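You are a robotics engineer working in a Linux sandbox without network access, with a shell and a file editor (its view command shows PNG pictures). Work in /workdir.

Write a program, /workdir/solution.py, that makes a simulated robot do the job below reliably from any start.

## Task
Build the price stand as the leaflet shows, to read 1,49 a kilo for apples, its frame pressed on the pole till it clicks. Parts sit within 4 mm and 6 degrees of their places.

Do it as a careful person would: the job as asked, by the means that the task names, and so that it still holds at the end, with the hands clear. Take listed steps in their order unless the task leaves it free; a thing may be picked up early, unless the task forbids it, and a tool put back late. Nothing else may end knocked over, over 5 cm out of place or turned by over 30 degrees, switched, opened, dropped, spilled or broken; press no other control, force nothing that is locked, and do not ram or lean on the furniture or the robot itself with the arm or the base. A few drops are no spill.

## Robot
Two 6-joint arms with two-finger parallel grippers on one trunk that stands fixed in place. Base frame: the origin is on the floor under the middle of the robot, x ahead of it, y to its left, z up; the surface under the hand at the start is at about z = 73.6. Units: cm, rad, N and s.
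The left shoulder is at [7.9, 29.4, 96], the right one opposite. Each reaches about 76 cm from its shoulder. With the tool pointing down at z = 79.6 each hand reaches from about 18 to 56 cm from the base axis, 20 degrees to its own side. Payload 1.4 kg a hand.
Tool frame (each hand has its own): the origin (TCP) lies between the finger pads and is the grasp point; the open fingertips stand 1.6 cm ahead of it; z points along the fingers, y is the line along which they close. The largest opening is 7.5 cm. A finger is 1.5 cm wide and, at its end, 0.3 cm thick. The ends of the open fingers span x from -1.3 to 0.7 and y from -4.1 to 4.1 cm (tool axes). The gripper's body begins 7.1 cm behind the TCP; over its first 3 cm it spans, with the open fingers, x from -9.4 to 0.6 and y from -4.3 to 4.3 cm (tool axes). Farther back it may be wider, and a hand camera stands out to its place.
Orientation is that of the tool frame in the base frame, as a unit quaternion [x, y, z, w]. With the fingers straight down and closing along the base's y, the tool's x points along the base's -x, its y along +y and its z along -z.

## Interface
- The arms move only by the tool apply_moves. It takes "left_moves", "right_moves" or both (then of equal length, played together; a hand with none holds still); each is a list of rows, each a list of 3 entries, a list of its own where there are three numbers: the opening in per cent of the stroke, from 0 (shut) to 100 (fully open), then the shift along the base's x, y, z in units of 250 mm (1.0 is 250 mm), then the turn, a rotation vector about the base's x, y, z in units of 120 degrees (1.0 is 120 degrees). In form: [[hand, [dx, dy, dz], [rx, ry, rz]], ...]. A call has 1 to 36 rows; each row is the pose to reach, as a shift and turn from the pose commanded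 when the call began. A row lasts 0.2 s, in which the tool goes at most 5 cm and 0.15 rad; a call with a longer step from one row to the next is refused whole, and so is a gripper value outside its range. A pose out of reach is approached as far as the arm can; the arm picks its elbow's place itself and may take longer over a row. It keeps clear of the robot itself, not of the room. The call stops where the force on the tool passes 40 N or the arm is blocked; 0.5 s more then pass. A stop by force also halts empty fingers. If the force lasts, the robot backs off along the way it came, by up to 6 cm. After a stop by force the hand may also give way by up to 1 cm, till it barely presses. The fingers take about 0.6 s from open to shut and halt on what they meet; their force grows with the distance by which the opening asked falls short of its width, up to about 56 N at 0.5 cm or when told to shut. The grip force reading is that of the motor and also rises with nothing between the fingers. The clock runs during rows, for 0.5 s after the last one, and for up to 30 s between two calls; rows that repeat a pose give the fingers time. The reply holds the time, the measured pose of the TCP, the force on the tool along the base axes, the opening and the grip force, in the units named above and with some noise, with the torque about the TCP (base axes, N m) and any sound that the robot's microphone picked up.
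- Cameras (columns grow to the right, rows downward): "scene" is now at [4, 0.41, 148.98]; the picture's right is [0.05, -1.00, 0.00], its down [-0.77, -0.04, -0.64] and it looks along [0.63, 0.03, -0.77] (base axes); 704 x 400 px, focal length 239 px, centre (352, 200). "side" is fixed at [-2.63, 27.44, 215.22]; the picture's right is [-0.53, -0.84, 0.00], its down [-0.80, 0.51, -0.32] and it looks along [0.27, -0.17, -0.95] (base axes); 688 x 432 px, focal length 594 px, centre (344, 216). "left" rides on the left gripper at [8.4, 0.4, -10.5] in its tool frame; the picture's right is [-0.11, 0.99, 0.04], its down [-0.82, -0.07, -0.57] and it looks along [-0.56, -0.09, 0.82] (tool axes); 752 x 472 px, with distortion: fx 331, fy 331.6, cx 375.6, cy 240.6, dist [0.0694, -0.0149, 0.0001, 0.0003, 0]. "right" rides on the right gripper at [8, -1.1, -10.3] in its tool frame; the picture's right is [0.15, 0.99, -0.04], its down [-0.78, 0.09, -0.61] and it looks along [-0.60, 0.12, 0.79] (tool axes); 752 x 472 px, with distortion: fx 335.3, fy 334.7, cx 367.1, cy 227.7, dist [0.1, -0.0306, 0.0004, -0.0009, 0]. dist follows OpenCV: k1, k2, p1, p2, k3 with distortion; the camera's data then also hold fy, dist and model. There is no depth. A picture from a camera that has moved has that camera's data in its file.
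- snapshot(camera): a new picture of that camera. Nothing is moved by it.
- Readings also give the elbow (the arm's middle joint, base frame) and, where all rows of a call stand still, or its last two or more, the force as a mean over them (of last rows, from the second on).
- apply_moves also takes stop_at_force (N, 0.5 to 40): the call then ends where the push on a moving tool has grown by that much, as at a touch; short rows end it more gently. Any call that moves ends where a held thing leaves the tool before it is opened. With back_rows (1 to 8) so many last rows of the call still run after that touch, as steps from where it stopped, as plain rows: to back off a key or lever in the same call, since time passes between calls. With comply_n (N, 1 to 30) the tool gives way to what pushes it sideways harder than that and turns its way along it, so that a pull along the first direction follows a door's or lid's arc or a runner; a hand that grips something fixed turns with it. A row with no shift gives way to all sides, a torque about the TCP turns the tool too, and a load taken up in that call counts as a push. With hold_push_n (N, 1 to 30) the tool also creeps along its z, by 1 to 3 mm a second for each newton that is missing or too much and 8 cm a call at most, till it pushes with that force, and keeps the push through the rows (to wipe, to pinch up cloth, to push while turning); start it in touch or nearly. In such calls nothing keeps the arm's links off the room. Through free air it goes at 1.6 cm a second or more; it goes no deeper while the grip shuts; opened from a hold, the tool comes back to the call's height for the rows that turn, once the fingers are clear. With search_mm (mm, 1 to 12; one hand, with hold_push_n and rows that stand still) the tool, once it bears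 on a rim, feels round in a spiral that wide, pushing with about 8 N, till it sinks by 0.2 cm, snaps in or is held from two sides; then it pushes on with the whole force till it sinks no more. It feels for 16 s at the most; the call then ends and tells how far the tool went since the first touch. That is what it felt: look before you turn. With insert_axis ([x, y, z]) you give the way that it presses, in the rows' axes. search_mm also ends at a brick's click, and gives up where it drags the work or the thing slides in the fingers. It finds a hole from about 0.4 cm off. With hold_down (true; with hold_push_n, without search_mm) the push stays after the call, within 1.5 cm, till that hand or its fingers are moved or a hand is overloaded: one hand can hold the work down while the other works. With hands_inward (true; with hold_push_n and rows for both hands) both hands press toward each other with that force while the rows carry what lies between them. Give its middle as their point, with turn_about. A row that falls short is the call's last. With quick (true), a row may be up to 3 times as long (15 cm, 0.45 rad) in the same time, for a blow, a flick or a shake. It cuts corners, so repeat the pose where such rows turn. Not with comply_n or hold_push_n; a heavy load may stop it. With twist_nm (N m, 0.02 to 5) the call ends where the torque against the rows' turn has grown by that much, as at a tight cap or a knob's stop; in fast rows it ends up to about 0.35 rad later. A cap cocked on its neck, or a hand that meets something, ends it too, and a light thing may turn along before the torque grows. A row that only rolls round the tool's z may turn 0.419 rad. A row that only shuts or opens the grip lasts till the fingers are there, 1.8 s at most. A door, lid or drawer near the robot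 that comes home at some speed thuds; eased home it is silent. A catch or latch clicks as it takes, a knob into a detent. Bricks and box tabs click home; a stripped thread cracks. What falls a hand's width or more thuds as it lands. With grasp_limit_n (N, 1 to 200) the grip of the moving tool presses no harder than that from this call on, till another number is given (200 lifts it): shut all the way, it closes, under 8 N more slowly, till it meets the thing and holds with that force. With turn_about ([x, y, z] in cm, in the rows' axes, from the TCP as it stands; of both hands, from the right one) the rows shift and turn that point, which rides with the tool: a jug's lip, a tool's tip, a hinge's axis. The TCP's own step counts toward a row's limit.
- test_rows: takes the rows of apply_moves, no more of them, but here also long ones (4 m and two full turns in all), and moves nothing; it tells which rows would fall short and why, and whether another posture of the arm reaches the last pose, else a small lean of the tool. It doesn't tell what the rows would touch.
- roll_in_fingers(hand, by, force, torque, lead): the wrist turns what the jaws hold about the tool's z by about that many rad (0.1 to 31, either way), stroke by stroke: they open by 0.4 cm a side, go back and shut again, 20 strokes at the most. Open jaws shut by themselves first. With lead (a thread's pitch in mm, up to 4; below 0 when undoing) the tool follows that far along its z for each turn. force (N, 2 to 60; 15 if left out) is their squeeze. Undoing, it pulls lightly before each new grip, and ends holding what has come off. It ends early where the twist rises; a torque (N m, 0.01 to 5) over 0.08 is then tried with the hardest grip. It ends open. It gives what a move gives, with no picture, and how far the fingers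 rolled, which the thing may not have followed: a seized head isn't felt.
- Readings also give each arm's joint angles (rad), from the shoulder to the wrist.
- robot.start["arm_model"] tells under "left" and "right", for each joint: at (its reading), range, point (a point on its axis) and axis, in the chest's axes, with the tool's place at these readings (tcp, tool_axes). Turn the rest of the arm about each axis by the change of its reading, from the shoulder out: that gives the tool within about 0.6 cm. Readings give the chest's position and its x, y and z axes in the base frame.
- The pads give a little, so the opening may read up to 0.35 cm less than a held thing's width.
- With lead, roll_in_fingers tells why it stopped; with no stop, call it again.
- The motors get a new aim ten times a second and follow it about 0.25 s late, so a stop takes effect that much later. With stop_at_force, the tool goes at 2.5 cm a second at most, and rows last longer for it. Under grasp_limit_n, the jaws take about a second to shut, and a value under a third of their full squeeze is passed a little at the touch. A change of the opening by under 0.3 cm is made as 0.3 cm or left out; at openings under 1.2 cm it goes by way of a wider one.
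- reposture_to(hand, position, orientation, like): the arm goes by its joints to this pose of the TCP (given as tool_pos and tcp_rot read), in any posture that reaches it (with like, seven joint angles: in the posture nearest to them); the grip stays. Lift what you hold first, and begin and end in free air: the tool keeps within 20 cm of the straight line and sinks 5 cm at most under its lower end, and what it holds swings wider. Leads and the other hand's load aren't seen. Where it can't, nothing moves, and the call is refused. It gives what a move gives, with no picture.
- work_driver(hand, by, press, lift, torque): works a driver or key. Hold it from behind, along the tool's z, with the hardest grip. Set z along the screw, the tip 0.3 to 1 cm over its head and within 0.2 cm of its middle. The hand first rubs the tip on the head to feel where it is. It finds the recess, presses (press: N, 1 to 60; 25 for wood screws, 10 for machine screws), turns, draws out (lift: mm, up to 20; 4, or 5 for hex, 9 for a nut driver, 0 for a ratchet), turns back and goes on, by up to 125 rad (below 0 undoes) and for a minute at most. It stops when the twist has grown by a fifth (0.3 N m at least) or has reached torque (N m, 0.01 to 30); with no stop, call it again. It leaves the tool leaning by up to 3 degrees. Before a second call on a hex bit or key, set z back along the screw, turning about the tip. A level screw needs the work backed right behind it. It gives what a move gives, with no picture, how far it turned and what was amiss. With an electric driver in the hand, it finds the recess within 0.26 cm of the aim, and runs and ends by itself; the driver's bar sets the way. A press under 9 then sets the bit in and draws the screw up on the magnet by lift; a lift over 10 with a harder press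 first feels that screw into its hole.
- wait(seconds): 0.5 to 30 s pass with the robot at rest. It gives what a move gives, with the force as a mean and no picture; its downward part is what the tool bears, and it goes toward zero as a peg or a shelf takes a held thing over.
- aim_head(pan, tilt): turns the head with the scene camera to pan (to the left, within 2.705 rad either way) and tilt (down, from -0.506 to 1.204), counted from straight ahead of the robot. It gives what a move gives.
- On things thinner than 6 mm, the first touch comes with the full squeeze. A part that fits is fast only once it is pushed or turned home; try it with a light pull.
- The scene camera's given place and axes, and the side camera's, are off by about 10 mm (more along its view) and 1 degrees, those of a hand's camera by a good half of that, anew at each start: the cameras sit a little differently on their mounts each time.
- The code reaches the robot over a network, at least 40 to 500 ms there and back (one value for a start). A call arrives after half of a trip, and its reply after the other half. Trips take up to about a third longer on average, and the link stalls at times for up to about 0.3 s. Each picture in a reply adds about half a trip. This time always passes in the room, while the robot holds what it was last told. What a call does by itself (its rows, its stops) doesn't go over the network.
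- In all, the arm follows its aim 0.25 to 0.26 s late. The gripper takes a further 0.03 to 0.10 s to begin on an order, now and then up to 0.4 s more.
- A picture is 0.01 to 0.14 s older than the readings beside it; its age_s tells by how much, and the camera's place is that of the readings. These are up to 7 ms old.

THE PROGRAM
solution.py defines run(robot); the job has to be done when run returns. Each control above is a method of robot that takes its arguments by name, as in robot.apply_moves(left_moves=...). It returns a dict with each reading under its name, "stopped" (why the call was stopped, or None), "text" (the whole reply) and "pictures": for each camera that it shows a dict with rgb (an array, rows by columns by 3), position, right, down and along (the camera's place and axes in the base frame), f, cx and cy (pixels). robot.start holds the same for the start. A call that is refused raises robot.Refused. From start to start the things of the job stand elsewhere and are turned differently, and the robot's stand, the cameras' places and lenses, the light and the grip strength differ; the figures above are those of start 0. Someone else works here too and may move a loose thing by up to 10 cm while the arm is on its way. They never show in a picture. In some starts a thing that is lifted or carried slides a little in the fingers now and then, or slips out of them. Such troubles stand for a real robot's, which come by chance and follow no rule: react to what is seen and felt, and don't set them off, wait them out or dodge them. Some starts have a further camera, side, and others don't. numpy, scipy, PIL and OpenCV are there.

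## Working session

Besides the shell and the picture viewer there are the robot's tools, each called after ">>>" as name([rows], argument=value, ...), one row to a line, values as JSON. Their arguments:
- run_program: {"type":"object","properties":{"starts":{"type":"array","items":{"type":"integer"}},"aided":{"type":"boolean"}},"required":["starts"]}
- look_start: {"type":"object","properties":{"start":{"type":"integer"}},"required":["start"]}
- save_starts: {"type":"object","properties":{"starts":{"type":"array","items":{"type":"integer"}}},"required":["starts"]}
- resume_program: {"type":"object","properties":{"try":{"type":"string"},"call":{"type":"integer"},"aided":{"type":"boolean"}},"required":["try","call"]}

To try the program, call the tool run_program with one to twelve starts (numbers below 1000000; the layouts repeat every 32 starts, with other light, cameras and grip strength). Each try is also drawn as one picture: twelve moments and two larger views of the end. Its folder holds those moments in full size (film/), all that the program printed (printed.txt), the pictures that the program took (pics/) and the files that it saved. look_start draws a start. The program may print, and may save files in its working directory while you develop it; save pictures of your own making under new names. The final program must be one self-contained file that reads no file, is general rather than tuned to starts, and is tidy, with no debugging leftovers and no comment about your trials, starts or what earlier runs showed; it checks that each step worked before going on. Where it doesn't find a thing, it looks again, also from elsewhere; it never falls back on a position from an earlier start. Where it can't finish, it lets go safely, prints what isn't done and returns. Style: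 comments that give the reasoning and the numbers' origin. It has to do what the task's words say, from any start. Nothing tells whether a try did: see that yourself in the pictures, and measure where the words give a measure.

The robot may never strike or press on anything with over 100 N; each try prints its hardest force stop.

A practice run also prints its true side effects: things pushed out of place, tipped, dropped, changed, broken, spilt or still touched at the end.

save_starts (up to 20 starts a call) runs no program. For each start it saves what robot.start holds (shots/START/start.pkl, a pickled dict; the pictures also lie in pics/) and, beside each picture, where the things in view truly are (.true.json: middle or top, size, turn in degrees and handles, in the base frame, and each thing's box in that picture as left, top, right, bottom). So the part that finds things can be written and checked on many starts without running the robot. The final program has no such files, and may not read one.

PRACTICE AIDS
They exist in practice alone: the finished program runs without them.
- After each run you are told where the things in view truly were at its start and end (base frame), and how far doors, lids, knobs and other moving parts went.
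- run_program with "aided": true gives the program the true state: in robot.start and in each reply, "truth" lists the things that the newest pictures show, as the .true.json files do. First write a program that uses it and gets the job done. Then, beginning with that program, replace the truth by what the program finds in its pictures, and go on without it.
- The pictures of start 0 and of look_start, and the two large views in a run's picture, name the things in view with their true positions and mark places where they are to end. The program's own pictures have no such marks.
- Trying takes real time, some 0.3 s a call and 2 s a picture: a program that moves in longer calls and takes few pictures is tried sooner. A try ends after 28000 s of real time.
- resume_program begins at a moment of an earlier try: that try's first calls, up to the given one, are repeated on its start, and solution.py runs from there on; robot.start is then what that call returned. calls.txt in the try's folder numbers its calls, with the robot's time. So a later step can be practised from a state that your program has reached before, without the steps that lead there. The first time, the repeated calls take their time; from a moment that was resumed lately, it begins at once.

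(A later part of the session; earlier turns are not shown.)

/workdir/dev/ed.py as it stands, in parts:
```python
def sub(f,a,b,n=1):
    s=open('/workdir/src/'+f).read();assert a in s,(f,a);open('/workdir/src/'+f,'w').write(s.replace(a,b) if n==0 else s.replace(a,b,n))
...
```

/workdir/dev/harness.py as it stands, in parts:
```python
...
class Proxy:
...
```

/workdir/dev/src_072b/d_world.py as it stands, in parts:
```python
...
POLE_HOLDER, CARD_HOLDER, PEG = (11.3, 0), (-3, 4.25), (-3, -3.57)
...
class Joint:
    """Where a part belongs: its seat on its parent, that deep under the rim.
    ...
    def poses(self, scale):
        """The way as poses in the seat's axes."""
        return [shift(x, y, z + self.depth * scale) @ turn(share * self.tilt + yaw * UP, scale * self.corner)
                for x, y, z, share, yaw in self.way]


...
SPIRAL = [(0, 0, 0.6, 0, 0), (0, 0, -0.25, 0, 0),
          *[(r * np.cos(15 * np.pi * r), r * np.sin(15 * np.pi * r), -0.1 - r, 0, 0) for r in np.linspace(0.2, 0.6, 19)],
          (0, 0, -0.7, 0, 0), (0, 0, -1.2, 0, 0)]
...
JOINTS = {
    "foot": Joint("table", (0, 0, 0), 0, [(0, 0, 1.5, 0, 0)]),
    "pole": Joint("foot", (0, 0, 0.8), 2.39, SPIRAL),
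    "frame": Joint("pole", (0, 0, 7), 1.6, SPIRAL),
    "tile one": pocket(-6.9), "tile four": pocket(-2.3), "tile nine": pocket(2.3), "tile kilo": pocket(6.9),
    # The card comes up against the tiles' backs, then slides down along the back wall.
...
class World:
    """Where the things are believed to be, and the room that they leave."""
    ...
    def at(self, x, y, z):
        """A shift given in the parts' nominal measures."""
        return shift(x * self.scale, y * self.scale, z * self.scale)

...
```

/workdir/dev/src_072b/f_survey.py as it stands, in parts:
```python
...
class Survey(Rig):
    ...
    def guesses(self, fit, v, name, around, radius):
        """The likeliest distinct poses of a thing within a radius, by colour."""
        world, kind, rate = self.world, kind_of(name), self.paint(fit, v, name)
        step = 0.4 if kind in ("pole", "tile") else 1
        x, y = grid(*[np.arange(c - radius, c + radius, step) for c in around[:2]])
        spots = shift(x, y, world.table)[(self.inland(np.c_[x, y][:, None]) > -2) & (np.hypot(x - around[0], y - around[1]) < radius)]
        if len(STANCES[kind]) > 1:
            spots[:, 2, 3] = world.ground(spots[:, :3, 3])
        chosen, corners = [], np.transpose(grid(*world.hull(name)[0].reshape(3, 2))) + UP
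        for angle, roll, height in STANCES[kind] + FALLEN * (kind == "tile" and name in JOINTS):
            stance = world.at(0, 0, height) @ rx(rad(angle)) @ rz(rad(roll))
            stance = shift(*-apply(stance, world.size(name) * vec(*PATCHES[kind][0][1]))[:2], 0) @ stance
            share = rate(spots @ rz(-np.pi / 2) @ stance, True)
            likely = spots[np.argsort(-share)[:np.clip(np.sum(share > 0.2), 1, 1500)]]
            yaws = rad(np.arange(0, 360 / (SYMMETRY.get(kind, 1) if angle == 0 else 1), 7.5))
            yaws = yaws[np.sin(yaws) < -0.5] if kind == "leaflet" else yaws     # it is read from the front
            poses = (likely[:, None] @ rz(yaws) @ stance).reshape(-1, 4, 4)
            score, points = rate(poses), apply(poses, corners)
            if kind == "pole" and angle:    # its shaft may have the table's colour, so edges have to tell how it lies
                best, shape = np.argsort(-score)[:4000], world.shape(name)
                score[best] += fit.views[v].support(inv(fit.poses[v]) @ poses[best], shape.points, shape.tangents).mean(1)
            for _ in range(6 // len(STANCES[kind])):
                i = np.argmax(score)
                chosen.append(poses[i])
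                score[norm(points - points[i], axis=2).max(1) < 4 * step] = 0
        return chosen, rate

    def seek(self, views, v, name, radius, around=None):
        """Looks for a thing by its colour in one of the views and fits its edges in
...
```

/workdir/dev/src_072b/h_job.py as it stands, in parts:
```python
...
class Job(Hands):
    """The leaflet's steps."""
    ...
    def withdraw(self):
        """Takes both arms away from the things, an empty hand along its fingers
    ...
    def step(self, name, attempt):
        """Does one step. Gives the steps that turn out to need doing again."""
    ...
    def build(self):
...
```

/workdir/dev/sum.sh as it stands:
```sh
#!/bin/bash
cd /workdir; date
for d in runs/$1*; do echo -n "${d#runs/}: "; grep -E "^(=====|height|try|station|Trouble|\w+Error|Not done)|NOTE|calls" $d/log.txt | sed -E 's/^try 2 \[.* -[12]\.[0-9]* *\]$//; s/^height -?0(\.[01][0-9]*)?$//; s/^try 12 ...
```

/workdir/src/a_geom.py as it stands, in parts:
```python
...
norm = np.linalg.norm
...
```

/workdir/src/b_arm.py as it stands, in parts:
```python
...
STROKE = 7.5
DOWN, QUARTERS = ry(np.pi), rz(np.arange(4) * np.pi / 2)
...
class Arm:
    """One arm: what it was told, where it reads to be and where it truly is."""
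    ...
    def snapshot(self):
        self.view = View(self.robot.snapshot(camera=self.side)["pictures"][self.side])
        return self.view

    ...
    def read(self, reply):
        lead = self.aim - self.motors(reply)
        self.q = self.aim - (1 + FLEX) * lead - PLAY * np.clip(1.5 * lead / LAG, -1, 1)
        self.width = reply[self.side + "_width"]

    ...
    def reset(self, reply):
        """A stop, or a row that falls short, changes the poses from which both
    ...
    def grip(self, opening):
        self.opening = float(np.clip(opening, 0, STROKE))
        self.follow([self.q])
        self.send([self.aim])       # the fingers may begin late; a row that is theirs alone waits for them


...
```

>>> run_program(starts=[710,711,715,721,723,725,727,729,734,735,736,740])

```text
start 710: the program ran to its end; ended at 913 s after 330 calls; force stops 0; side effects: none; picture: runs/078_start710/film.png
truly, at the start (base frame, cm): price stand foot middle [57.3, 9.1, 74.8], turned 59.0 degrees; square pole middle [53.9, 24.1, 78.7], turned -1.0 degrees; figure one tile middle [34.9, -20.4, 77.2], turned -106.0 degrees; figure four tile middle [42.7, -22.6, 77.2], turned -106.0 degrees; figure nine tile middle [38.7, -5.7, 77.2], turned -106.0 degrees; kilo tile middle [47.2, -8.0, 77.2], turned -106.0 degrees; apple card middle [58.3, 37.1, 80.7], turned -85.0 degrees; price frame middle [42.3, 10.8, 74.2], turned -68.0 degrees; parts board middle [53.8, 33.5, 74.9], turned -85.0 degrees; figure seven tile middle [36.7, -13.0, 77.2], turned -106.0 degrees; figure six tile middle [45.1, -15.4, 77.2], turned -106.0 degrees; tile rack middle [40.9, -14.2, 74.6], turned -106.0 degrees
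truly, at the end (base frame, cm): price stand foot middle [33.3, 30.2, 74.8], turned 26.0 degrees; square pole middle [33.3, 30.2, 78.5], turned 26.0 degrees; figure one tile middle [29.7, 36.5, 87.4], turned -64.0 degrees; figure four tile middle [31.7, 32.1, 87.4], turned -64.0 degrees; figure nine tile middle [33.8, 27.8, 87.4], turned -64.0 degrees; kilo tile middle [36.0, 23.4, 87.4], turned -65.0 degrees; apple card middle [33.7, 30.4, 90.9], turned -64.0 degrees; price frame middle [33.3, 30.2, 85.3], turned -64.0 degrees

start 711: the program ran to its end; ended at 776 s after 316 calls; force stops 0; side effects: none; picture: runs/078_start711/film.png
truly, at the start (base frame, cm): price stand foot middle [56.3, -3.2, 74.9], turned 160.0 degrees; square pole middle [45.7, 19.9, 78.3], turned -124.0 degrees; figure one tile middle [50.1, -32.7, 77.0], turned -84.0 degrees; figure four tile middle [57.5, -31.7, 77.0], turned -83.0 degrees; figure nine tile middle [48.5, -19.2, 77.0], turned -83.0 degrees; kilo tile middle [55.7, -18.3, 77.0], turned -83.0 degrees; apple card middle [55.4, 30.2, 80.2], turned -116.0 degrees; price frame middle [39.4, -4.4, 74.4], turned 82.0 degrees; parts board middle [50.4, 29.5, 74.9], turned -116.0 degrees; figure seven tile middle [49.4, -25.9, 77.0], turned -83.0 degrees; tile rack middle [53.0, -25.5, 74.7], turned -83.0 degrees; figure six tile middle [56.6, -25.0, 77.0], turned -83.0 degrees
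truly, at the end (base frame, cm): price stand foot middle [28.0, 7.4, 74.9], turned -94.0 degrees; square pole middle [28.0, 7.4, 78.2], turned 175.0 degrees; figure one tile middle [21.4, 7.6, 86.1], turned -5.0 degrees; figure four tile middle [25.7, 7.1, 86.1], turned -5.0 degrees; figure nine tile middle [30.0, 6.7, 86.1], turned -5.0 degrees; kilo tile middle [34.4, 6.3, 86.1], turned -5.0 degrees; apple card middle [28.0, 7.7, 89.3], turned -5.0 degrees; price frame middle [28.0, 7.4, 84.2], turned -5.0 degrees; figure seven tile middle [49.3, -25.9, 77.0], turned -83.0 degrees; parts board middle [50.4, 29.5, 74.9], turned -116.0 degrees

start 715: the program ran to its end; ended at 860 s after 328 calls; force stops 0; side effects: none; picture: runs/078_start715/film.png
truly, at the start (base frame, cm): price stand foot middle [51.1, 1.1, 75.6], turned 175.0 degrees; square pole middle [45.7, 14.6, 79.2], turned -81.0 degrees; figure one tile middle [40.0, -31.7, 77.9], turned -78.0 degrees; figure four tile middle [47.6, -30.1, 77.9], turned -78.0 degrees; figure nine tile middle [44.7, -16.5, 77.9], turned -78.0 degrees; kilo tile middle [38.1, -16.8, 77.9], turned -72.0 degrees; apple card middle [49.9, 28.4, 81.1], turned -89.0 degrees; price frame middle [73.9, 31.8, 75.2], turned 93.0 degrees; figure seven tile middle [38.6, -24.9, 77.9], turned -78.0 degrees; figure six tile middle [46.2, -23.3, 77.9], turned -78.0 degrees; tile rack middle [42.5, -24.0, 75.5], turned -78.0 degrees; parts board middle [45.6, 25.5, 75.7], turned -89.0 degrees; leaflet middle [73.4, -9.3, 87.4], turned -88.0 degrees
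truly, at the end (base frame, cm): price stand foot middle [31.2, 1.6, 75.6], turned 66.0 degrees; square pole middle [31.2, 1.6, 79.0], turned -26.0 degrees; figure one tile middle [25.0, 3.9, 87.1], turned -24.0 degrees; figure four tile middle [28.9, 2.1, 87.1], turned -25.0 degrees; figure nine tile middle [32.9, 0.2, 87.1], turned -25.0 degrees; kilo tile middle [36.9, -1.8, 87.1], turned -25.0 degrees; apple card middle [31.3, 1.8, 90.4], turned -25.0 degrees; price frame middle [31.2, 1.6, 85.2], turned -25.0 degrees; figure seven tile middle [38.8, -24.9, 77.9], turned -77.0 degrees; parts board middle [45.6, 25.5, 75.7], turned -89.0 degrees

start 721: the program ran to its end; ended at 971 s after 339 calls; force stops 0; side effects: none; picture: runs/078_start721/film.png
truly, at the start (base frame, cm): price stand foot middle [45.1, 5.5, 75.8], turned -105.0 degrees; square pole middle [57.1, 21.4, 79.5], turned 1.0 degrees; figure one tile middle [39.4, -24.4, 78.1], turned -64.0 degrees; figure four tile middle [46.6, -20.9, 78.1], turned -64.0 degrees; figure nine tile middle [33.1, -11.3, 78.1], turned -64.0 degrees; kilo tile middle [40.4, -7.8, 78.1], turned -64.0 degrees; apple card middle [63.0, 35.3, 81.5], turned -96.0 degrees; price frame middle [48.0, 32.5, 75.9], turned -120.0 degrees; figure seven tile middle [36.2, -17.8, 78.1], turned -64.0 degrees; figure six tile middle [43.5, -14.4, 78.1], turned -64.0 degrees; tile rack middle [40.0, -16.0, 75.6], turned -64.0 degrees; parts board middle [58.2, 32.7, 75.9], turned -96.0 degrees
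truly, at the end (base frame, cm): price stand foot middle [31.1, 4.6, 75.8], turned 175.0 degrees; square pole middle [31.1, 4.6, 79.3], turned -95.0 degrees; figure one tile middle [24.1, 4.7, 87.8], turned -5.0 degrees; figure four tile middle [28.7, 4.3, 87.8], turned -5.0 degrees; figure nine tile middle [33.3, 3.8, 87.8], turned -5.0 degrees; kilo tile middle [37.9, 3.4, 87.8], turned -5.0 degrees; apple card middle [31.2, 5.0, 91.2], turned -5.0 degrees; price frame middle [31.1, 4.6, 85.8], turned -5.0 degrees; figure seven tile middle [36.2, -17.9, 78.1], turned -65.0 degrees

start 723: the program ran to its end; ended at 804 s after 326 calls; force stops 0; side effects: none; picture: runs/078_start723/film.png
truly, at the start (base frame, cm): price stand foot middle [57.9, -0.6, 75.7], turned 98.0 degrees; square pole middle [57.8, 22.5, 79.1], turned -64.0 degrees; figure one tile middle [40.2, -26.2, 77.8], turned -120.0 degrees; figure four tile middle [46.6, -29.9, 77.8], turned -120.0 degrees; figure nine tile middle [46.8, -14.6, 77.8], turned -119.0 degrees; kilo tile middle [53.3, -18.4, 77.8], turned -120.0 degrees; apple card middle [53.4, 32.9, 80.9], turned -70.0 degrees; price frame middle [38.9, 12.9, 75.2], turned -138.0 degrees; parts board middle [53.6, 28.8, 75.8], turned -61.0 degrees; figure seven tile middle [43.5, -20.4, 77.8], turned -120.0 degrees; tile rack middle [46.6, -22.2, 75.5], turned -120.0 degrees; figure six tile middle [49.9, -24.1, 77.8], turned -120.0 degrees; leaflet middle [78.4, 10.7, 87.5], turned -90.0 degrees
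truly, at the end (base frame, cm): price stand foot middle [31.9, -8.4, 75.7], turned 135.0 degrees; square pole middle [31.9, -8.4, 78.9], turned 45.0 degrees; figure one tile middle [27.1, -4.2, 86.7], turned -45.0 degrees; figure four tile middle [30.1, -7.2, 86.7], turned -45.0 degrees; figure nine tile middle [33.1, -10.2, 86.7], turned -45.0 degrees; kilo tile middle [36.0, -13.2, 86.7], turned -45.0 degrees; apple card middle [32.2, -8.1, 89.8], turned -45.0 degrees; price frame middle [31.9, -8.4, 84.8], turned -45.0 degrees

start 725: the program ran to its end; ended at 818 s after 321 calls; force stops 0; side effects: none; picture: runs/078_start725/film.png
truly, at the start (base frame, cm): price stand foot middle [38.3, -8.1, 76.1], turned -3.0 degrees; square pole middle [57.7, 3.0, 79.8], turned 89.0 degrees; figure one tile middle [43.2, -32.5, 78.4], turned -137.0 degrees; figure four tile middle [48.7, -38.4, 78.4], turned -137.0 degrees; figure nine tile middle [53.9, -22.5, 78.4], turned -137.0 degrees; kilo tile middle [59.4, -28.5, 78.4], turned -137.0 degrees; apple card middle [63.9, 16.9, 81.8], turned -97.0 degrees; price frame middle [49.3, 27.5, 76.1], turned 32.0 degrees; figure seven tile middle [48.5, -27.5, 78.4], turned -137.0 degrees; tile rack middle [51.4, -30.6, 75.8], turned -137.0 degrees; figure six tile middle [54.1, -33.5, 78.4], turned -137.0 degrees
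truly, at the end (base frame, cm): price stand foot middle [32.5, -0.8, 76.1], turned 94.0 degrees; square pole middle [32.5, -0.8, 79.6], turned 5.0 degrees; figure one tile middle [31.4, 6.1, 88.1], turned -85.0 degrees; figure four tile middle [31.8, 1.5, 88.1], turned -85.0 degrees; figure nine tile middle [32.2, -3.1, 88.1], turned -85.0 degrees; kilo tile middle [32.5, -7.8, 88.1], turned -85.0 degrees; apple card middle [32.9, -0.8, 91.5], turned -85.0 degrees; price frame middle [32.5, -0.8, 86.1], turned -85.0 degrees; figure seven tile middle [48.4, -27.4, 78.4], turned -137.0 degrees; figure six tile middle [54.0, -33.5, 78.4], turned -137.0 degrees; tile rack middle [51.3, -30.5, 75.8], turned -137.0 degrees

start 727: the program ran to its end; ended at 859 s after 293 calls; force stops 0; side effects: none; picture: runs/078_start727/film.png
truly, at the start (base frame, cm): price stand foot middle [35.7, 6.3, 75.5], turned -176.0 degrees; square pole middle [45.3, 34.9, 79.1], turned 45.0 degrees; figure one tile middle [50.0, -6.4, 77.7], turned -96.0 degrees; figure four tile middle [57.5, -7.2, 77.7], turned -96.0 degrees; figure nine tile middle [51.5, 7.5, 77.7], turned -96.0 degrees; kilo tile middle [59.0, 6.7, 77.7], turned -96.0 degrees; apple card middle [39.8, 47.1, 81.0], turned -51.0 degrees; price frame middle [34.5, 30.0, 75.5], turned 69.0 degrees; parts board middle [38.4, 43.5, 75.6], turned -51.0 degrees; figure seven tile middle [50.8, 0.5, 77.7], turned -96.0 degrees; tile rack middle [54.5, 0.1, 75.3], turned -96.0 degrees; leaflet middle [72.5, 21.5, 87.2], turned -81.0 degrees; figure six tile middle [58.3, -0.3, 77.7], turned -96.0 degrees
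truly, at the end (base frame, cm): price stand foot middle [35.7, 6.3, 75.5], turned -176.0 degrees; square pole middle [35.7, 6.3, 78.9], turned 5.0 degrees; figure one tile middle [34.7, 12.9, 87.1], turned -85.0 degrees; figure four tile middle [35.0, 8.5, 87.0], turned -85.0 degrees; figure nine tile middle [35.4, 4.1, 87.0], turned -85.0 degrees; kilo tile middle [35.8, -0.4, 87.0], turned -85.0 degrees; apple card middle [36.0, 6.3, 90.3], turned -85.0 degrees; price frame middle [35.7, 6.3, 85.1], turned -85.0 degrees; parts board middle [38.4, 43.5, 75.6], turned -51.0 degrees

start 729: the program ran to its end; ended at 969 s after 346 calls; force stops 0; side effects: none; picture: runs/078_start729/film.png
truly, at the start (base frame, cm): price stand foot middle [40.7, 9.7, 76.0], turned -117.0 degrees; square pole middle [52.5, 23.0, 79.5], turned 160.0 degrees; figure one tile middle [38.8, -28.0, 78.2], turned -84.0 degrees; figure four tile middle [46.2, -27.2, 78.2], turned -84.0 degrees; figure nine tile middle [37.3, -14.4, 78.2], turned -84.0 degrees; kilo tile middle [44.7, -13.6, 78.2], turned -84.0 degrees; apple card middle [60.9, 34.6, 81.3], turned -108.0 degrees; price frame middle [34.0, 47.2, 75.5], turned 100.0 degrees; figure seven tile middle [38.1, -21.2, 78.2], turned -84.0 degrees; figure six tile middle [45.4, -20.4, 78.2], turned -84.0 degrees; tile rack middle [41.7, -20.8, 75.8], turned -84.0 degrees; parts board middle [55.9, 33.2, 76.1], turned -108.0 degrees
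truly, at the end (base frame, cm): price stand foot middle [27.7, 6.3, 76.0], turned -64.0 degrees; square pole middle [27.7, 6.3, 79.3], turned 117.0 degrees; figure one tile middle [24.3, 12.0, 87.3], turned -63.0 degrees; figure four tile middle [26.3, 8.1, 87.3], turned -63.0 degrees; figure nine tile middle [28.2, 4.2, 87.3], turned -63.0 degrees; kilo tile middle [30.2, 0.2, 87.3], turned -63.0 degrees; apple card middle [28.0, 6.4, 90.5], turned -63.0 degrees; price frame middle [27.7, 6.3, 85.4], turned -63.0 degrees; figure seven tile middle [38.3, -21.2, 78.2], turned -84.0 degrees

start 734: the program ran to its end; ended at 881 s after 351 calls; force stops 0; side effects: none; picture: runs/078_start734/film.png
truly, at the start (base frame, cm): price stand foot middle [48.9, 5.4, 76.6], turned -101.0 degrees; square pole middle [57.9, 24.0, 80.4], turned 105.0 degrees; figure one tile middle [45.8, -26.8, 78.9], turned -71.0 degrees; figure four tile middle [53.4, -24.1, 78.9], turned -71.0 degrees; figure nine tile middle [40.9, -12.7, 78.9], turned -71.0 degrees; kilo tile middle [48.8, -9.9, 78.9], turned -71.0 degrees; apple card middle [60.5, 39.3, 82.4], turned -82.0 degrees; price frame middle [46.4, 27.8, 76.7], turned -20.0 degrees; figure seven tile middle [43.4, -19.7, 78.9], turned -71.0 degrees; parts board middle [56.3, 35.6, 76.7], turned -82.0 degrees; tile rack middle [47.2, -18.4, 76.3], turned -71.0 degrees; figure six tile middle [51.2, -17.0, 78.9], turned -71.0 degrees
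truly, at the end (base frame, cm): price stand foot middle [34.0, 1.6, 76.6], turned -95.0 degrees; square pole middle [34.0, 1.6, 80.2], turned 85.0 degrees; figure one tile middle [26.8, 1.7, 88.9], turned -5.0 degrees; figure four tile middle [31.5, 1.2, 88.9], turned -5.0 degrees; figure nine tile middle [36.3, 0.8, 88.9], turned -5.0 degrees; kilo tile middle [41.0, 0.4, 88.9], turned -5.0 degrees; apple card middle [34.1, 2.0, 92.4], turned -5.0 degrees; price frame middle [34.0, 1.6, 86.8], turned -5.0 degrees; figure seven tile middle [43.4, -19.7, 78.9], turned -71.0 degrees; parts board middle [55.3, 36.3, 76.7], turned -97.0 degrees

start 735: the program ran to its end; ended at 821 s after 315 calls; force stops 0; side effects: none; picture: runs/078_start735/film.png
truly, at the start (base frame, cm): price stand foot middle [58.0, -5.4, 75.6], turned 124.0 degrees; square pole middle [55.2, 16.5, 79.5], turned 106.0 degrees; figure one tile middle [47.3, -35.4, 78.0], turned -88.0 degrees; figure four tile middle [55.4, -35.2, 78.0], turned -88.0 degrees; figure nine tile middle [46.8, -20.5, 78.0], turned -88.0 degrees; kilo tile middle [55.1, -20.2, 78.0], turned -88.0 degrees; apple card middle [53.6, 32.0, 81.5], turned -67.0 degrees; price frame middle [40.8, 16.8, 75.7], turned 56.0 degrees; figure seven tile middle [47.1, -27.9, 78.0], turned -88.0 degrees; tile rack middle [51.1, -27.8, 75.4], turned -88.0 degrees; figure six tile middle [55.4, -27.7, 78.0], turned -88.0 degrees; parts board middle [50.6, 27.3, 75.8], turned -67.0 degrees
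truly, at the end (base frame, cm): price stand foot middle [32.9, -10.2, 75.6], turned -155.0 degrees; square pole middle [32.9, -10.2, 79.3], turned 26.0 degrees; figure one tile middle [29.3, -4.0, 88.1], turned -64.0 degrees; figure four tile middle [31.4, -8.2, 88.1], turned -64.0 degrees; figure nine tile middle [33.4, -12.5, 88.1], turned -64.0 degrees; kilo tile middle [35.6, -16.9, 88.1], turned -64.0 degrees; apple card middle [33.1, -10.1, 91.5], turned -64.0 degrees; price frame middle [32.9, -10.2, 86.0], turned -64.0 degrees; figure seven tile middle [47.0, -27.9, 78.0], turned -88.0 degrees

start 736: the program ran to its end; ended at 843 s after 324 calls; force stops 0; side effects: none; picture: runs/078_start736/film.png
truly, at the start (base frame, cm): price stand foot middle [42.3, 10.0, 75.1], turned -28.0 degrees; square pole middle [40.8, 26.0, 78.7], turned -90.0 degrees; figure one tile middle [43.0, -27.5, 77.4], turned -76.0 degrees; figure four tile middle [50.2, -25.8, 77.4], turned -76.0 degrees; figure nine tile middle [39.7, -14.1, 77.4], turned -76.0 degrees; kilo tile middle [48.1, -11.6, 77.4], turned -85.0 degrees; apple card middle [44.3, 40.0, 80.6], turned -87.0 degrees; price frame middle [35.9, 45.5, 75.6], turned -48.0 degrees; figure seven tile middle [41.3, -20.8, 77.4], turned -76.0 degrees; figure six tile middle [48.6, -19.0, 77.4], turned -76.0 degrees; tile rack middle [45.0, -19.9, 74.9], turned -76.0 degrees; parts board middle [40.2, 36.9, 75.2], turned -87.0 degrees; leaflet middle [66.5, 15.3, 86.9], turned -84.0 degrees
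truly, at the end (base frame, cm): price stand foot middle [27.1, 0.3, 75.1], turned -176.0 degrees; square pole middle [27.1, 0.3, 78.5], turned -85.0 degrees; figure one tile middle [26.0, 6.9, 86.6], turned -85.0 degrees; figure four tile middle [26.4, 2.5, 86.6], turned -85.0 degrees; figure nine tile middle [26.7, -1.9, 86.6], turned -85.0 degrees; kilo tile middle [27.2, -6.4, 86.6], turned -85.0 degrees; apple card middle [27.3, 0.3, 89.8], turned -85.0 degrees; price frame middle [27.1, 0.3, 84.7], turned -85.0 degrees; parts board middle [40.2, 36.9, 75.2], turned -87.0 degrees; figure seven tile middle [41.5, -20.7, 77.4], turned -76.0 degrees

start 740: the program ran to its end; ended at 893 s after 316 calls; force stops 0; side effects: none; picture: runs/078_start740/film.png
truly, at the start (base frame, cm): price stand foot middle [53.0, 1.5, 76.1], turned 47.0 degrees; square pole middle [54.1, 24.1, 79.6], turned 15.0 degrees; figure one tile middle [42.4, -28.5, 78.3], turned -82.0 degrees; figure four tile middle [49.8, -27.5, 78.3], turned -82.0 degrees; figure nine tile middle [40.6, -15.0, 78.3], turned -82.0 degrees; kilo tile middle [47.8, -14.0, 78.3], turned -82.0 degrees; apple card middle [57.1, 36.0, 81.4], turned -81.0 degrees; price frame middle [43.4, 19.5, 76.2], turned 9.0 degrees; figure seven tile middle [41.5, -21.8, 78.3], turned -82.0 degrees; parts board middle [53.4, 32.5, 76.2], turned -81.0 degrees; tile rack middle [45.1, -21.3, 75.9], turned -82.0 degrees; figure six tile middle [48.7, -20.8, 78.3], turned -82.0 degrees
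truly, at the end (base frame, cm): price stand foot middle [34.2, -2.8, 76.1], turned 44.0 degrees; square pole middle [34.2, -2.7, 79.4], turned -45.0 degrees; figure one tile middle [29.3, 1.5, 87.4], turned -45.0 degrees; figure four tile middle [32.3, -1.5, 87.4], turned -45.0 degrees; figure nine tile middle [35.4, -4.6, 87.4], turned -45.0 degrees; kilo tile middle [38.4, -7.7, 87.4], turned -45.0 degrees; apple card middle [34.5, -2.5, 90.6], turned -45.0 degrees; price frame middle [34.2, -2.7, 85.5], turned -45.0 degrees; parts board middle [53.3, 32.5, 76.2], turned -81.0 degrees; figure seven tile middle [41.4, -21.8, 78.3], turned -82.0 degrees
```

```bash
cd /workdir; dev/sum.sh 078 | sed -E 's/height -?0\.[0-9]* //g'; cat /tmp/sy[01].txt | grep -cE "\|"; cat /tmp/sy[01].txt | grep -E "NONE|R|!|room|Error"
```

```text
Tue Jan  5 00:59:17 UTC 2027
078_start710: |su |fo |po |fr |on |fo |ni |ki |ca |ch time 2037 calls 330 
078_start711: |su |fo |po |fr |on |fo |ni |ki |ca |ch time 2100 calls 316 
078_start715: |su |fo |po |fr try 2 [ 0.2 -0.13 -0.92] try 17 |on |fo |ni |ki |ca |ch time 2008 calls 328 
078_start721: |su |fo |po |fr try 2 [-0.05 0.1 -0.99] |on |fo |ni |ki |ca |ch time 2245 calls 339 
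078_start723: |su |fo |po |fr |on |fo |ni |ki |ca |ch time 2113 calls 326 
078_start725: |su |fo |po |fr |on |fo |ni |ki |ca |ch time 2019 calls 321 
078_start727: |su |fo |po |fr try 17 |on |fo |ni |ki |ca |ch time 2145 calls 293 
078_start729: |su |fo  [24] SLIP |fo ! the foot can't be seen where expected |fo |po |fr |on |fo |ni |ki |ca |ch time 2461 calls 346 
078_start734: |su |fo |po |fr |on |fo |ni |ki |ca |ch time 2115 calls 351 
078_start735: |su |fo |po |fr try 17 |on |fo |ni |ki |ca |ch time 2003 calls 315 
078_start736: |su |fo |po |fr try 17 |on |fo |ni |ki |ca |ch time 2105 calls 324 
078_start740: |su |fo |po |fr ! the frame can't be seen where expected |fr |on |fo |ni |ki |ca |ch time 2264 calls 316 
100
15 k27 fo 53   0  -45 bo 59  31  -93 ra 53 -19 -146 fr 48  25  -32 | [32. -2.] -85 fo:3l po:2l fr:8lH on:2r fo:2r ni:2r ki:2r ca:22lHR
81 k3 fo 49   0   71 bo 48  30 -102 ra 48 -22  -95 fr 60  22   80 | [30.  0.] -85 fo:3l po:2l fr:15lH! on:2r fo:2r ni:2r ki:2r ca:5r
119 k13 fo 52  -1  -43 bo 45  30  -79 ra 48 -24  -87 fr 60  27  102 | [32.  0.] -25 fo:3r po:4l fr:12lH! on:2r fo:2r ni:2r ki:2r ca:3l
```

```bash
cd /workdir; cp -r src dev/src_078; python3 - <<'E'
exec(open('/workdir/dev/ed.py').read())
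sub('f_survey.py','''                score[norm(points - points[i], axis=2).max(1) < 4 * step] = 0
        return chosen, rate''','''                score[norm(points - points[i], axis=2).max(1) < 4 * step] = 0
        if kind == "frame":     # it can only stand on the board's peg
            chosen += list(world.poses["board"] @ world.at(*PEG, 1) @ QUARTERS[::2])
        return chosen, rate''')
E
cat > dev/x_peg.py <<'E'
def run(robot):
    P=Proxy(robot);g=Job(P);g.step('survey',0)
    company,joint,seats,press=World.company,JOINTS['frame'],Job.seats,Arm.press
    World.company=lambda s,n: company(s,'board' if n=='foot' else n)
    JOINTS['frame']=Joint('board',(*PEG,1),1.6,SPIRAL)
    Job.seats=lambda s,n: s.world.at(*PEG,1)@QUARTERS[:1]
    Arm.press=lambda s,f: setattr(s,'heard','snap')
    for k in range(3):
        try: g.step('frame',k);break
        except Trouble as t: print('Trouble with the x:',t)
    World.company,JOINTS['frame'],Job.seats,Arm.press=company,joint,seats,press
    g.withdraw()
    for a in g.arms: a.grip(STROKE);a.reset(P.rep)
    pics={s:P.snapshot(camera=s)['pictures'][s] for s in ('left','right')}
    P.start={**P.wait(seconds=0.5),'pictures':pics}
    h=Job(P)
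    for a,b in zip(h.arms,g.arms): a.aim=b.aim;a.read(P.start)
    h.build();print('calls',P.n)
E
dev/build.sh dev/harness.py dev/x_peg.py dev/quiet.py
```

```text
2569 solution.py
```

>>> run_program(starts=[642,649,668,643], aided=true)

```text
start 642: the program ran to its end; ended at 1078 s after 426 calls; force stops 0; side effects: none; picture: runs/079_start642/film.png
truly, at the start (base frame, cm): price stand foot middle [39.6, 0.3, 74.8], turned 159.0 degrees; square pole middle [46.9, 14.8, 78.5], turned 0.0 degrees; figure one tile middle [50.6, -28.0, 77.1], turned -54.0 degrees; figure four tile middle [57.1, -23.2, 77.1], turned -54.0 degrees; figure nine tile middle [42.1, -16.2, 77.1], turned -54.0 degrees; kilo tile middle [48.6, -11.5, 77.1], turned -54.0 degrees; apple card middle [49.5, 29.5, 80.5], turned -85.0 degrees; price frame middle [37.5, 33.6, 75.1], turned 15.0 degrees; figure seven tile middle [46.3, -22.1, 77.1], turned -54.0 degrees; figure six tile middle [52.9, -17.4, 77.1], turned -54.0 degrees; tile rack middle [49.5, -19.8, 74.6], turned -54.0 degrees; parts board middle [45.9, 26.1, 74.9], turned -85.0 degrees
truly, at the end (base frame, cm): price stand foot middle [31.5, 0.4, 74.8], turned -24.0 degrees; square pole middle [31.5, 0.4, 78.3], turned -24.0 degrees; figure one tile middle [25.0, 2.8, 86.8], turned -24.0 degrees; figure four tile middle [29.2, 0.9, 86.8], turned -24.0 degrees; figure nine tile middle [33.4, -1.0, 86.8], turned -24.0 degrees; kilo tile middle [37.6, -2.9, 86.8], turned -24.0 degrees; apple card middle [31.7, 0.6, 90.1], turned -24.0 degrees; price frame middle [31.5, 0.4, 84.8], turned -24.0 degrees

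start 649: the program ran to its end; ended at 775 s after 233 calls; force stops 0; side effects: none; picture: runs/079_start649/film.png
truly, at the start (base frame, cm): price stand foot middle [34.2, -5.5, 75.6], turned 93.0 degrees; square pole middle [47.0, 8.9, 79.3], turned 15.0 degrees; figure one tile middle [37.5, -37.9, 77.9], turned -69.0 degrees; figure four tile middle [44.7, -35.2, 77.9], turned -69.0 degrees; figure nine tile middle [32.5, -24.5, 77.9], turned -69.0 degrees; kilo tile middle [39.7, -21.8, 77.9], turned -69.0 degrees; apple card middle [48.4, 23.7, 81.2], turned -78.0 degrees; price frame middle [35.2, 20.2, 75.8], turned -32.0 degrees; figure seven tile middle [35.0, -31.2, 77.9], turned -69.0 degrees; figure six tile middle [42.2, -28.5, 77.9], turned -69.0 degrees; tile rack middle [38.6, -29.8, 75.4], turned -69.0 degrees; parts board middle [44.7, 19.9, 75.7], turned -78.0 degrees
truly, at the end (base frame, cm): price stand foot middle [31.0, -2.2, 75.6], turned -135.0 degrees; square pole middle [47.0, 8.7, 79.3], turned 15.0 degrees; figure one tile middle [37.5, -37.9, 77.9], turned -69.0 degrees; figure four tile middle [44.7, -35.2, 77.9], turned -69.0 degrees; figure nine tile middle [32.5, -24.5, 77.9], turned -69.0 degrees; kilo tile middle [39.7, -21.8, 77.9], turned -69.0 degrees; apple card middle [48.6, 23.6, 81.2], turned -78.0 degrees; price frame middle [40.6, 22.0, 78.7], turned -78.0 degrees; figure seven tile middle [35.0, -31.2, 77.9], turned -69.0 degrees; figure six tile middle [42.2, -28.5, 77.9], turned -69.0 degrees; tile rack middle [38.6, -29.8, 75.4], turned -69.0 degrees

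start 668: the program ran to its end; ended at 972 s after 389 calls; force stops 0; side effects: none; picture: runs/079_start668/film.png
truly, at the start (base frame, cm): price stand foot middle [37.5, 8.4, 75.1], turned 11.0 degrees; square pole middle [41.3, 20.2, 78.6], turned 69.0 degrees; figure one tile middle [49.3, -28.9, 77.3], turned -46.0 degrees; figure four tile middle [54.5, -23.9, 77.3], turned -46.0 degrees; figure nine tile middle [39.9, -19.3, 77.3], turned -46.0 degrees; kilo tile middle [45.1, -14.3, 77.3], turned -46.0 degrees; apple card middle [50.0, 31.1, 80.4], turned -111.0 degrees; price frame middle [37.3, 36.4, 75.3], turned 11.0 degrees; parts board middle [45.1, 30.0, 75.2], turned -111.0 degrees; figure seven tile middle [44.6, -24.1, 77.3], turned -46.0 degrees; leaflet middle [67.7, 12.2, 86.9], turned -89.0 degrees; tile rack middle [47.2, -21.6, 74.9], turned -46.0 degrees; figure six tile middle [49.8, -19.1, 77.3], turned -46.0 degrees
truly, at the end (base frame, cm): price stand foot middle [28.4, 3.9, 75.1], turned -4.0 degrees; square pole middle [28.4, 3.9, 78.4], turned 86.0 degrees; figure one tile middle [21.9, 3.9, 86.2], turned -4.0 degrees; figure four tile middle [26.1, 3.6, 86.2], turned -4.0 degrees; figure nine tile middle [30.4, 3.3, 86.2], turned -4.0 degrees; kilo tile middle [34.7, 3.0, 86.2], turned -4.0 degrees; apple card middle [28.3, 4.2, 89.3], turned -4.0 degrees; price frame middle [28.4, 3.9, 84.4], turned -4.0 degrees; parts board middle [45.3, 30.3, 75.2], turned -112.0 degrees; figure seven tile middle [44.6, -24.2, 77.3], turned -46.0 degrees

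start 643: the program ran to its end; ended at 1002 s after 408 calls; force stops 0; side effects: none; picture: runs/079_start643/film.png
truly, at the start (base frame, cm): price stand foot middle [52.3, 3.5, 75.7], turned -58.0 degrees; square pole middle [52.4, 18.4, 79.4], turned -83.0 degrees; figure one tile middle [46.9, -29.2, 78.0], turned -69.0 degrees; figure four tile middle [54.4, -26.4, 78.0], turned -69.0 degrees; figure nine tile middle [41.9, -15.8, 78.0], turned -69.0 degrees; kilo tile middle [49.3, -13.1, 78.0], turned -69.0 degrees; apple card middle [55.0, 33.0, 81.3], turned -83.0 degrees; price frame middle [42.4, 37.0, 76.1], turned 51.0 degrees; parts board middle [51.0, 29.5, 75.8], turned -83.0 degrees; figure seven tile middle [44.4, -22.5, 78.0], turned -69.0 degrees; tile rack middle [48.0, -21.2, 75.5], turned -69.0 degrees; figure six tile middle [51.9, -19.7, 78.0], turned -69.0 degrees
truly, at the end (base frame, cm): price stand foot middle [31.2, 0.6, 75.7], turned -25.0 degrees; square pole middle [31.2, 0.6, 79.2], turned -115.0 degrees; figure one tile middle [24.8, 3.0, 87.5], turned -25.0 degrees; figure four tile middle [29.0, 1.1, 87.5], turned -25.0 degrees; figure nine tile middle [33.1, -0.8, 87.5], turned -25.0 degrees; kilo tile middle [37.2, -2.8, 87.5], turned -25.0 degrees; apple card middle [31.4, 1.0, 90.9], turned -25.0 degrees; price frame middle [31.2, 0.6, 85.6], turned -25.0 degrees; figure seven tile middle [44.6, -22.5, 78.0], turned -69.0 degrees
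```

```bash
cd /workdir; dev/sum.sh 079 | sed -E 's/height -?0\.[0-9]* //g'; for r in 642 649 668 643; do echo $r; grep -E "cand frame|seek.*frame" runs/079_start$r/log.txt | awk '/seek/{print best; print up; print $0; best="";up="";b=0;u=0;next} {s=$(NF-2)+2*$NF; if($(NF-4)>0.9){if(s>u){u=s;up=$0}} else if(s>b){b=s;best=$0}}' | grep . | cut -c1-90; done | head -60
```

```text
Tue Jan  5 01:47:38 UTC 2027
079_start642: try 2 [-0.1 0.42 0.04] try 2 [-0.24 0.2 0.02] try 2 [ 0.04 0.06 -0.98] |su |fo |po |fr try 2 [-0.04 -0.05 -0.84] |on |fo |ni |ki |ca |ch calls 426 
079_start643: |su |fo  [135] ["left (row 3: the arm would meet the robot's body; short by 0.9 cm and 0.017 rad)"] ! the left arm was stopped (out of reach) |fo  [138] ["left (row 2: the arm would meet the robot's body; short by 0.8 cm and 0.0 rad)"] |po |fr try 17 |on |fo |ni |ki |ca |ch calls 408 
079_start649: |su ! the frame can't be found |su |fo |po ! the pole can't be seen where expected |po ! the pole can't be seen where expected |po ! the pole can't be seen where expected |po ! the pole can't be seen where expected |po ! the pole can't be seen where expected |po ! the pole can't be seen where expected |po ! the pole can't be seen where expected |po ! the pole can't be seen where expected |po ! the pole can't be seen where expected Not done: pole, frame, tile one, tile four, tile nine, tile kilo, card, check calls 233 
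079_start668: |su |fo |po |fr try 17 |on |fo |ni |ki |ca |ch calls 389 
642
    cand frame [37.55 37.16 75.51] yaw 15 up -0.03 col 0.73 edge 0.74
    cand frame [46.97 27.46 74.92] yaw 91 up 1.00 col 0.48 edge 0.38
 seek[6] frame scene True 1.5s table
    cand frame [37.07 37.16 75.46] yaw 15 up -0.05 col 0.74 edge 0.75
    cand frame [45.48 27.5  74.43] yaw 99 up 1.00 col 0.51 edge 0.24
 seek[10] frame scene True 5.0s table
    cand frame [42.86  0.09 76.01] yaw -22 up 0.01 col 0.39 edge 0.36
    cand frame [42.83 28.51 74.89] yaw -85 up 1.00 col 0.48 edge 0.63
 seek[137] frame scene False 1.1s 0
    cand frame [52.22 29.46 75.72] yaw -96 up -0.05 col 0.48 edge 0.32
    cand frame [42.6  28.76 74.37] yaw -85 up 1.00 col 0.50 edge 0.00
 seek[144] frame left False 0.9s 0
    cand frame [52.   36.08 76.33] yaw -79 up 0.08 col 0.50 edge 0.40
    cand frame [43.68 28.63 74.39] yaw -85 up 1.00 col 0.50 edge 0.47
 seek[146] frame left True 1.1s board
649
    cand frame [36.53 23.46 76.02] yaw -31 up -0.01 col 0.84 edge 0.66
    cand frame [44.1  22.58 74.91] yaw 100 up 1.00 col 0.50 edge 0.41
 seek[6] frame scene True 1.5s table
    cand frame [37.19 23.23 75.93] yaw -32 up -0.05 col 0.82 edge 0.69
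    cand frame [40.54 21.02 75.04] yaw 101 up 1.00 col 0.46 edge 0.25
 seek[10] frame scene True 5.8s table
    cand frame [95.07 13.12 75.18] yaw -178 up 0.00 col 0.49 edge 0.49
    cand frame [39.97 22.29 74.86] yaw -78 up 1.00 col 0.49 edge 0.65
 seek[114] frame scene False 2.3s 0
    cand frame [45.21 33.34 75.34] yaw 69 up -0.00 col 0.34 edge 0.03
    cand frame [40.64 21.73 74.99] yaw -78 up 1.00 col 0.50 edge 0.00
 seek[124] frame left False 0.5s 0
    cand frame [42.03 20.68 75.62] yaw 9 up -0.08 col 0.26 edge 0.41
    cand frame [40.46 21.77 75.  ] yaw -78 up 1.00 col 0.28 edge 0.69
 seek[126] frame left False 0.9s 0
 seek[128] frame left False 0.1s 0
    cand frame [48.39 31.1  76.33] yaw -77 up 0.04 col 0.40 edge 0.32
    cand frame [40.56 21.74 74.99] yaw -78 up 1.00 col 0.50 edge 0.00
 seek[130] frame left False 0.5s 0
    cand frame [41.29 23.72 76.21] yaw -74 up 0.00 col 0.50 edge 0.29
    cand frame [40.17 21.84 75.  ] yaw -79 up 1.00 col 0.48 edge 0.67
 seek[133] frame left False 0.6s 0
    cand frame [35.27 -3.49 76.04] yaw 3 up 0.03 col 0.45 edge 0.32
    cand frame [40.11 22.1  74.88] yaw -78 up 1.00 col 0.49 edge 0.69
 seek[139] frame scene False 1.1s 0
    cand frame [44.89 38.15 75.26] yaw -144 up -0.01 col 0.29 edge 0.02
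    cand frame [40.6  21.64 75.03] yaw -78 up 1.00 col 0.50 edge 0.00
 seek[149] frame left False 0.4s 0
    cand frame [48.07 20.71 76.26] yaw 105 up -0.02 col 0.51 edge 0.31
 seek[151] frame left True 1.0s board
668
    cand frame [37.86 39.14 75.01] yaw 10 up 0.05 col 0.71 edge 0.72
    cand frame [46.39 30.1  74.83] yaw 72 up 1.00 col 0.49 edge 0.31
 seek[6] frame scene True 1.8s table
    cand frame [37.45 40.01 75.08] yaw 10 up 0.05 col 0.71 edge 0.66
    cand frame [47.63 30.82 74.59] yaw 63 up 1.00 col 0.50 edge 0.17
 seek[10] frame scene True 2.8s table
    cand frame [102.12  18.32  74.44] yaw 57 up -0.07 col 0.45 edge 0.40
    cand frame [44.08 33.32 74.82] yaw -113 up 1.00 col 0.47 edge 0.59
 seek[109] frame scene True 1.0s board
    cand frame [51.82 30.89 75.39] yaw -21 up -0.00 col 0.52 edge 0.21
    cand frame [44.04 34.24 74.59] yaw -112 up 1.00 col 0.47 edge 0.65
 seek[113] frame scene True 3.9s board
```

```bash
cd /workdir; diff -r src dev/src_078; wc -l src/*; ls runs | tail -20
```

```text
diff -r src/f_survey.py dev/src_078/f_survey.py
141,142d140
<         if kind == "frame":     # it can only stand on the board's peg
<             chosen += list(world.poses["board"] @ world.at(*PEG, 1) @ QUARTERS[::2])
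   131 src/a_geom.py
   330 src/b_arm.py
   379 src/c_vision.py
   266 src/d_world.py
   298 src/e_rig.py
   364 src/f_survey.py
   337 src/g_hands.py
   321 src/h_job.py
  2426 total
076_start687
076_start692
076_start696
077_start678
078_start710
078_start711
078_start715
078_start721
078_start723
078_start725
078_start727
078_start729
078_start734
078_start735
078_start736
078_start740
079_start642
079_start643
079_start649
079_start668
```

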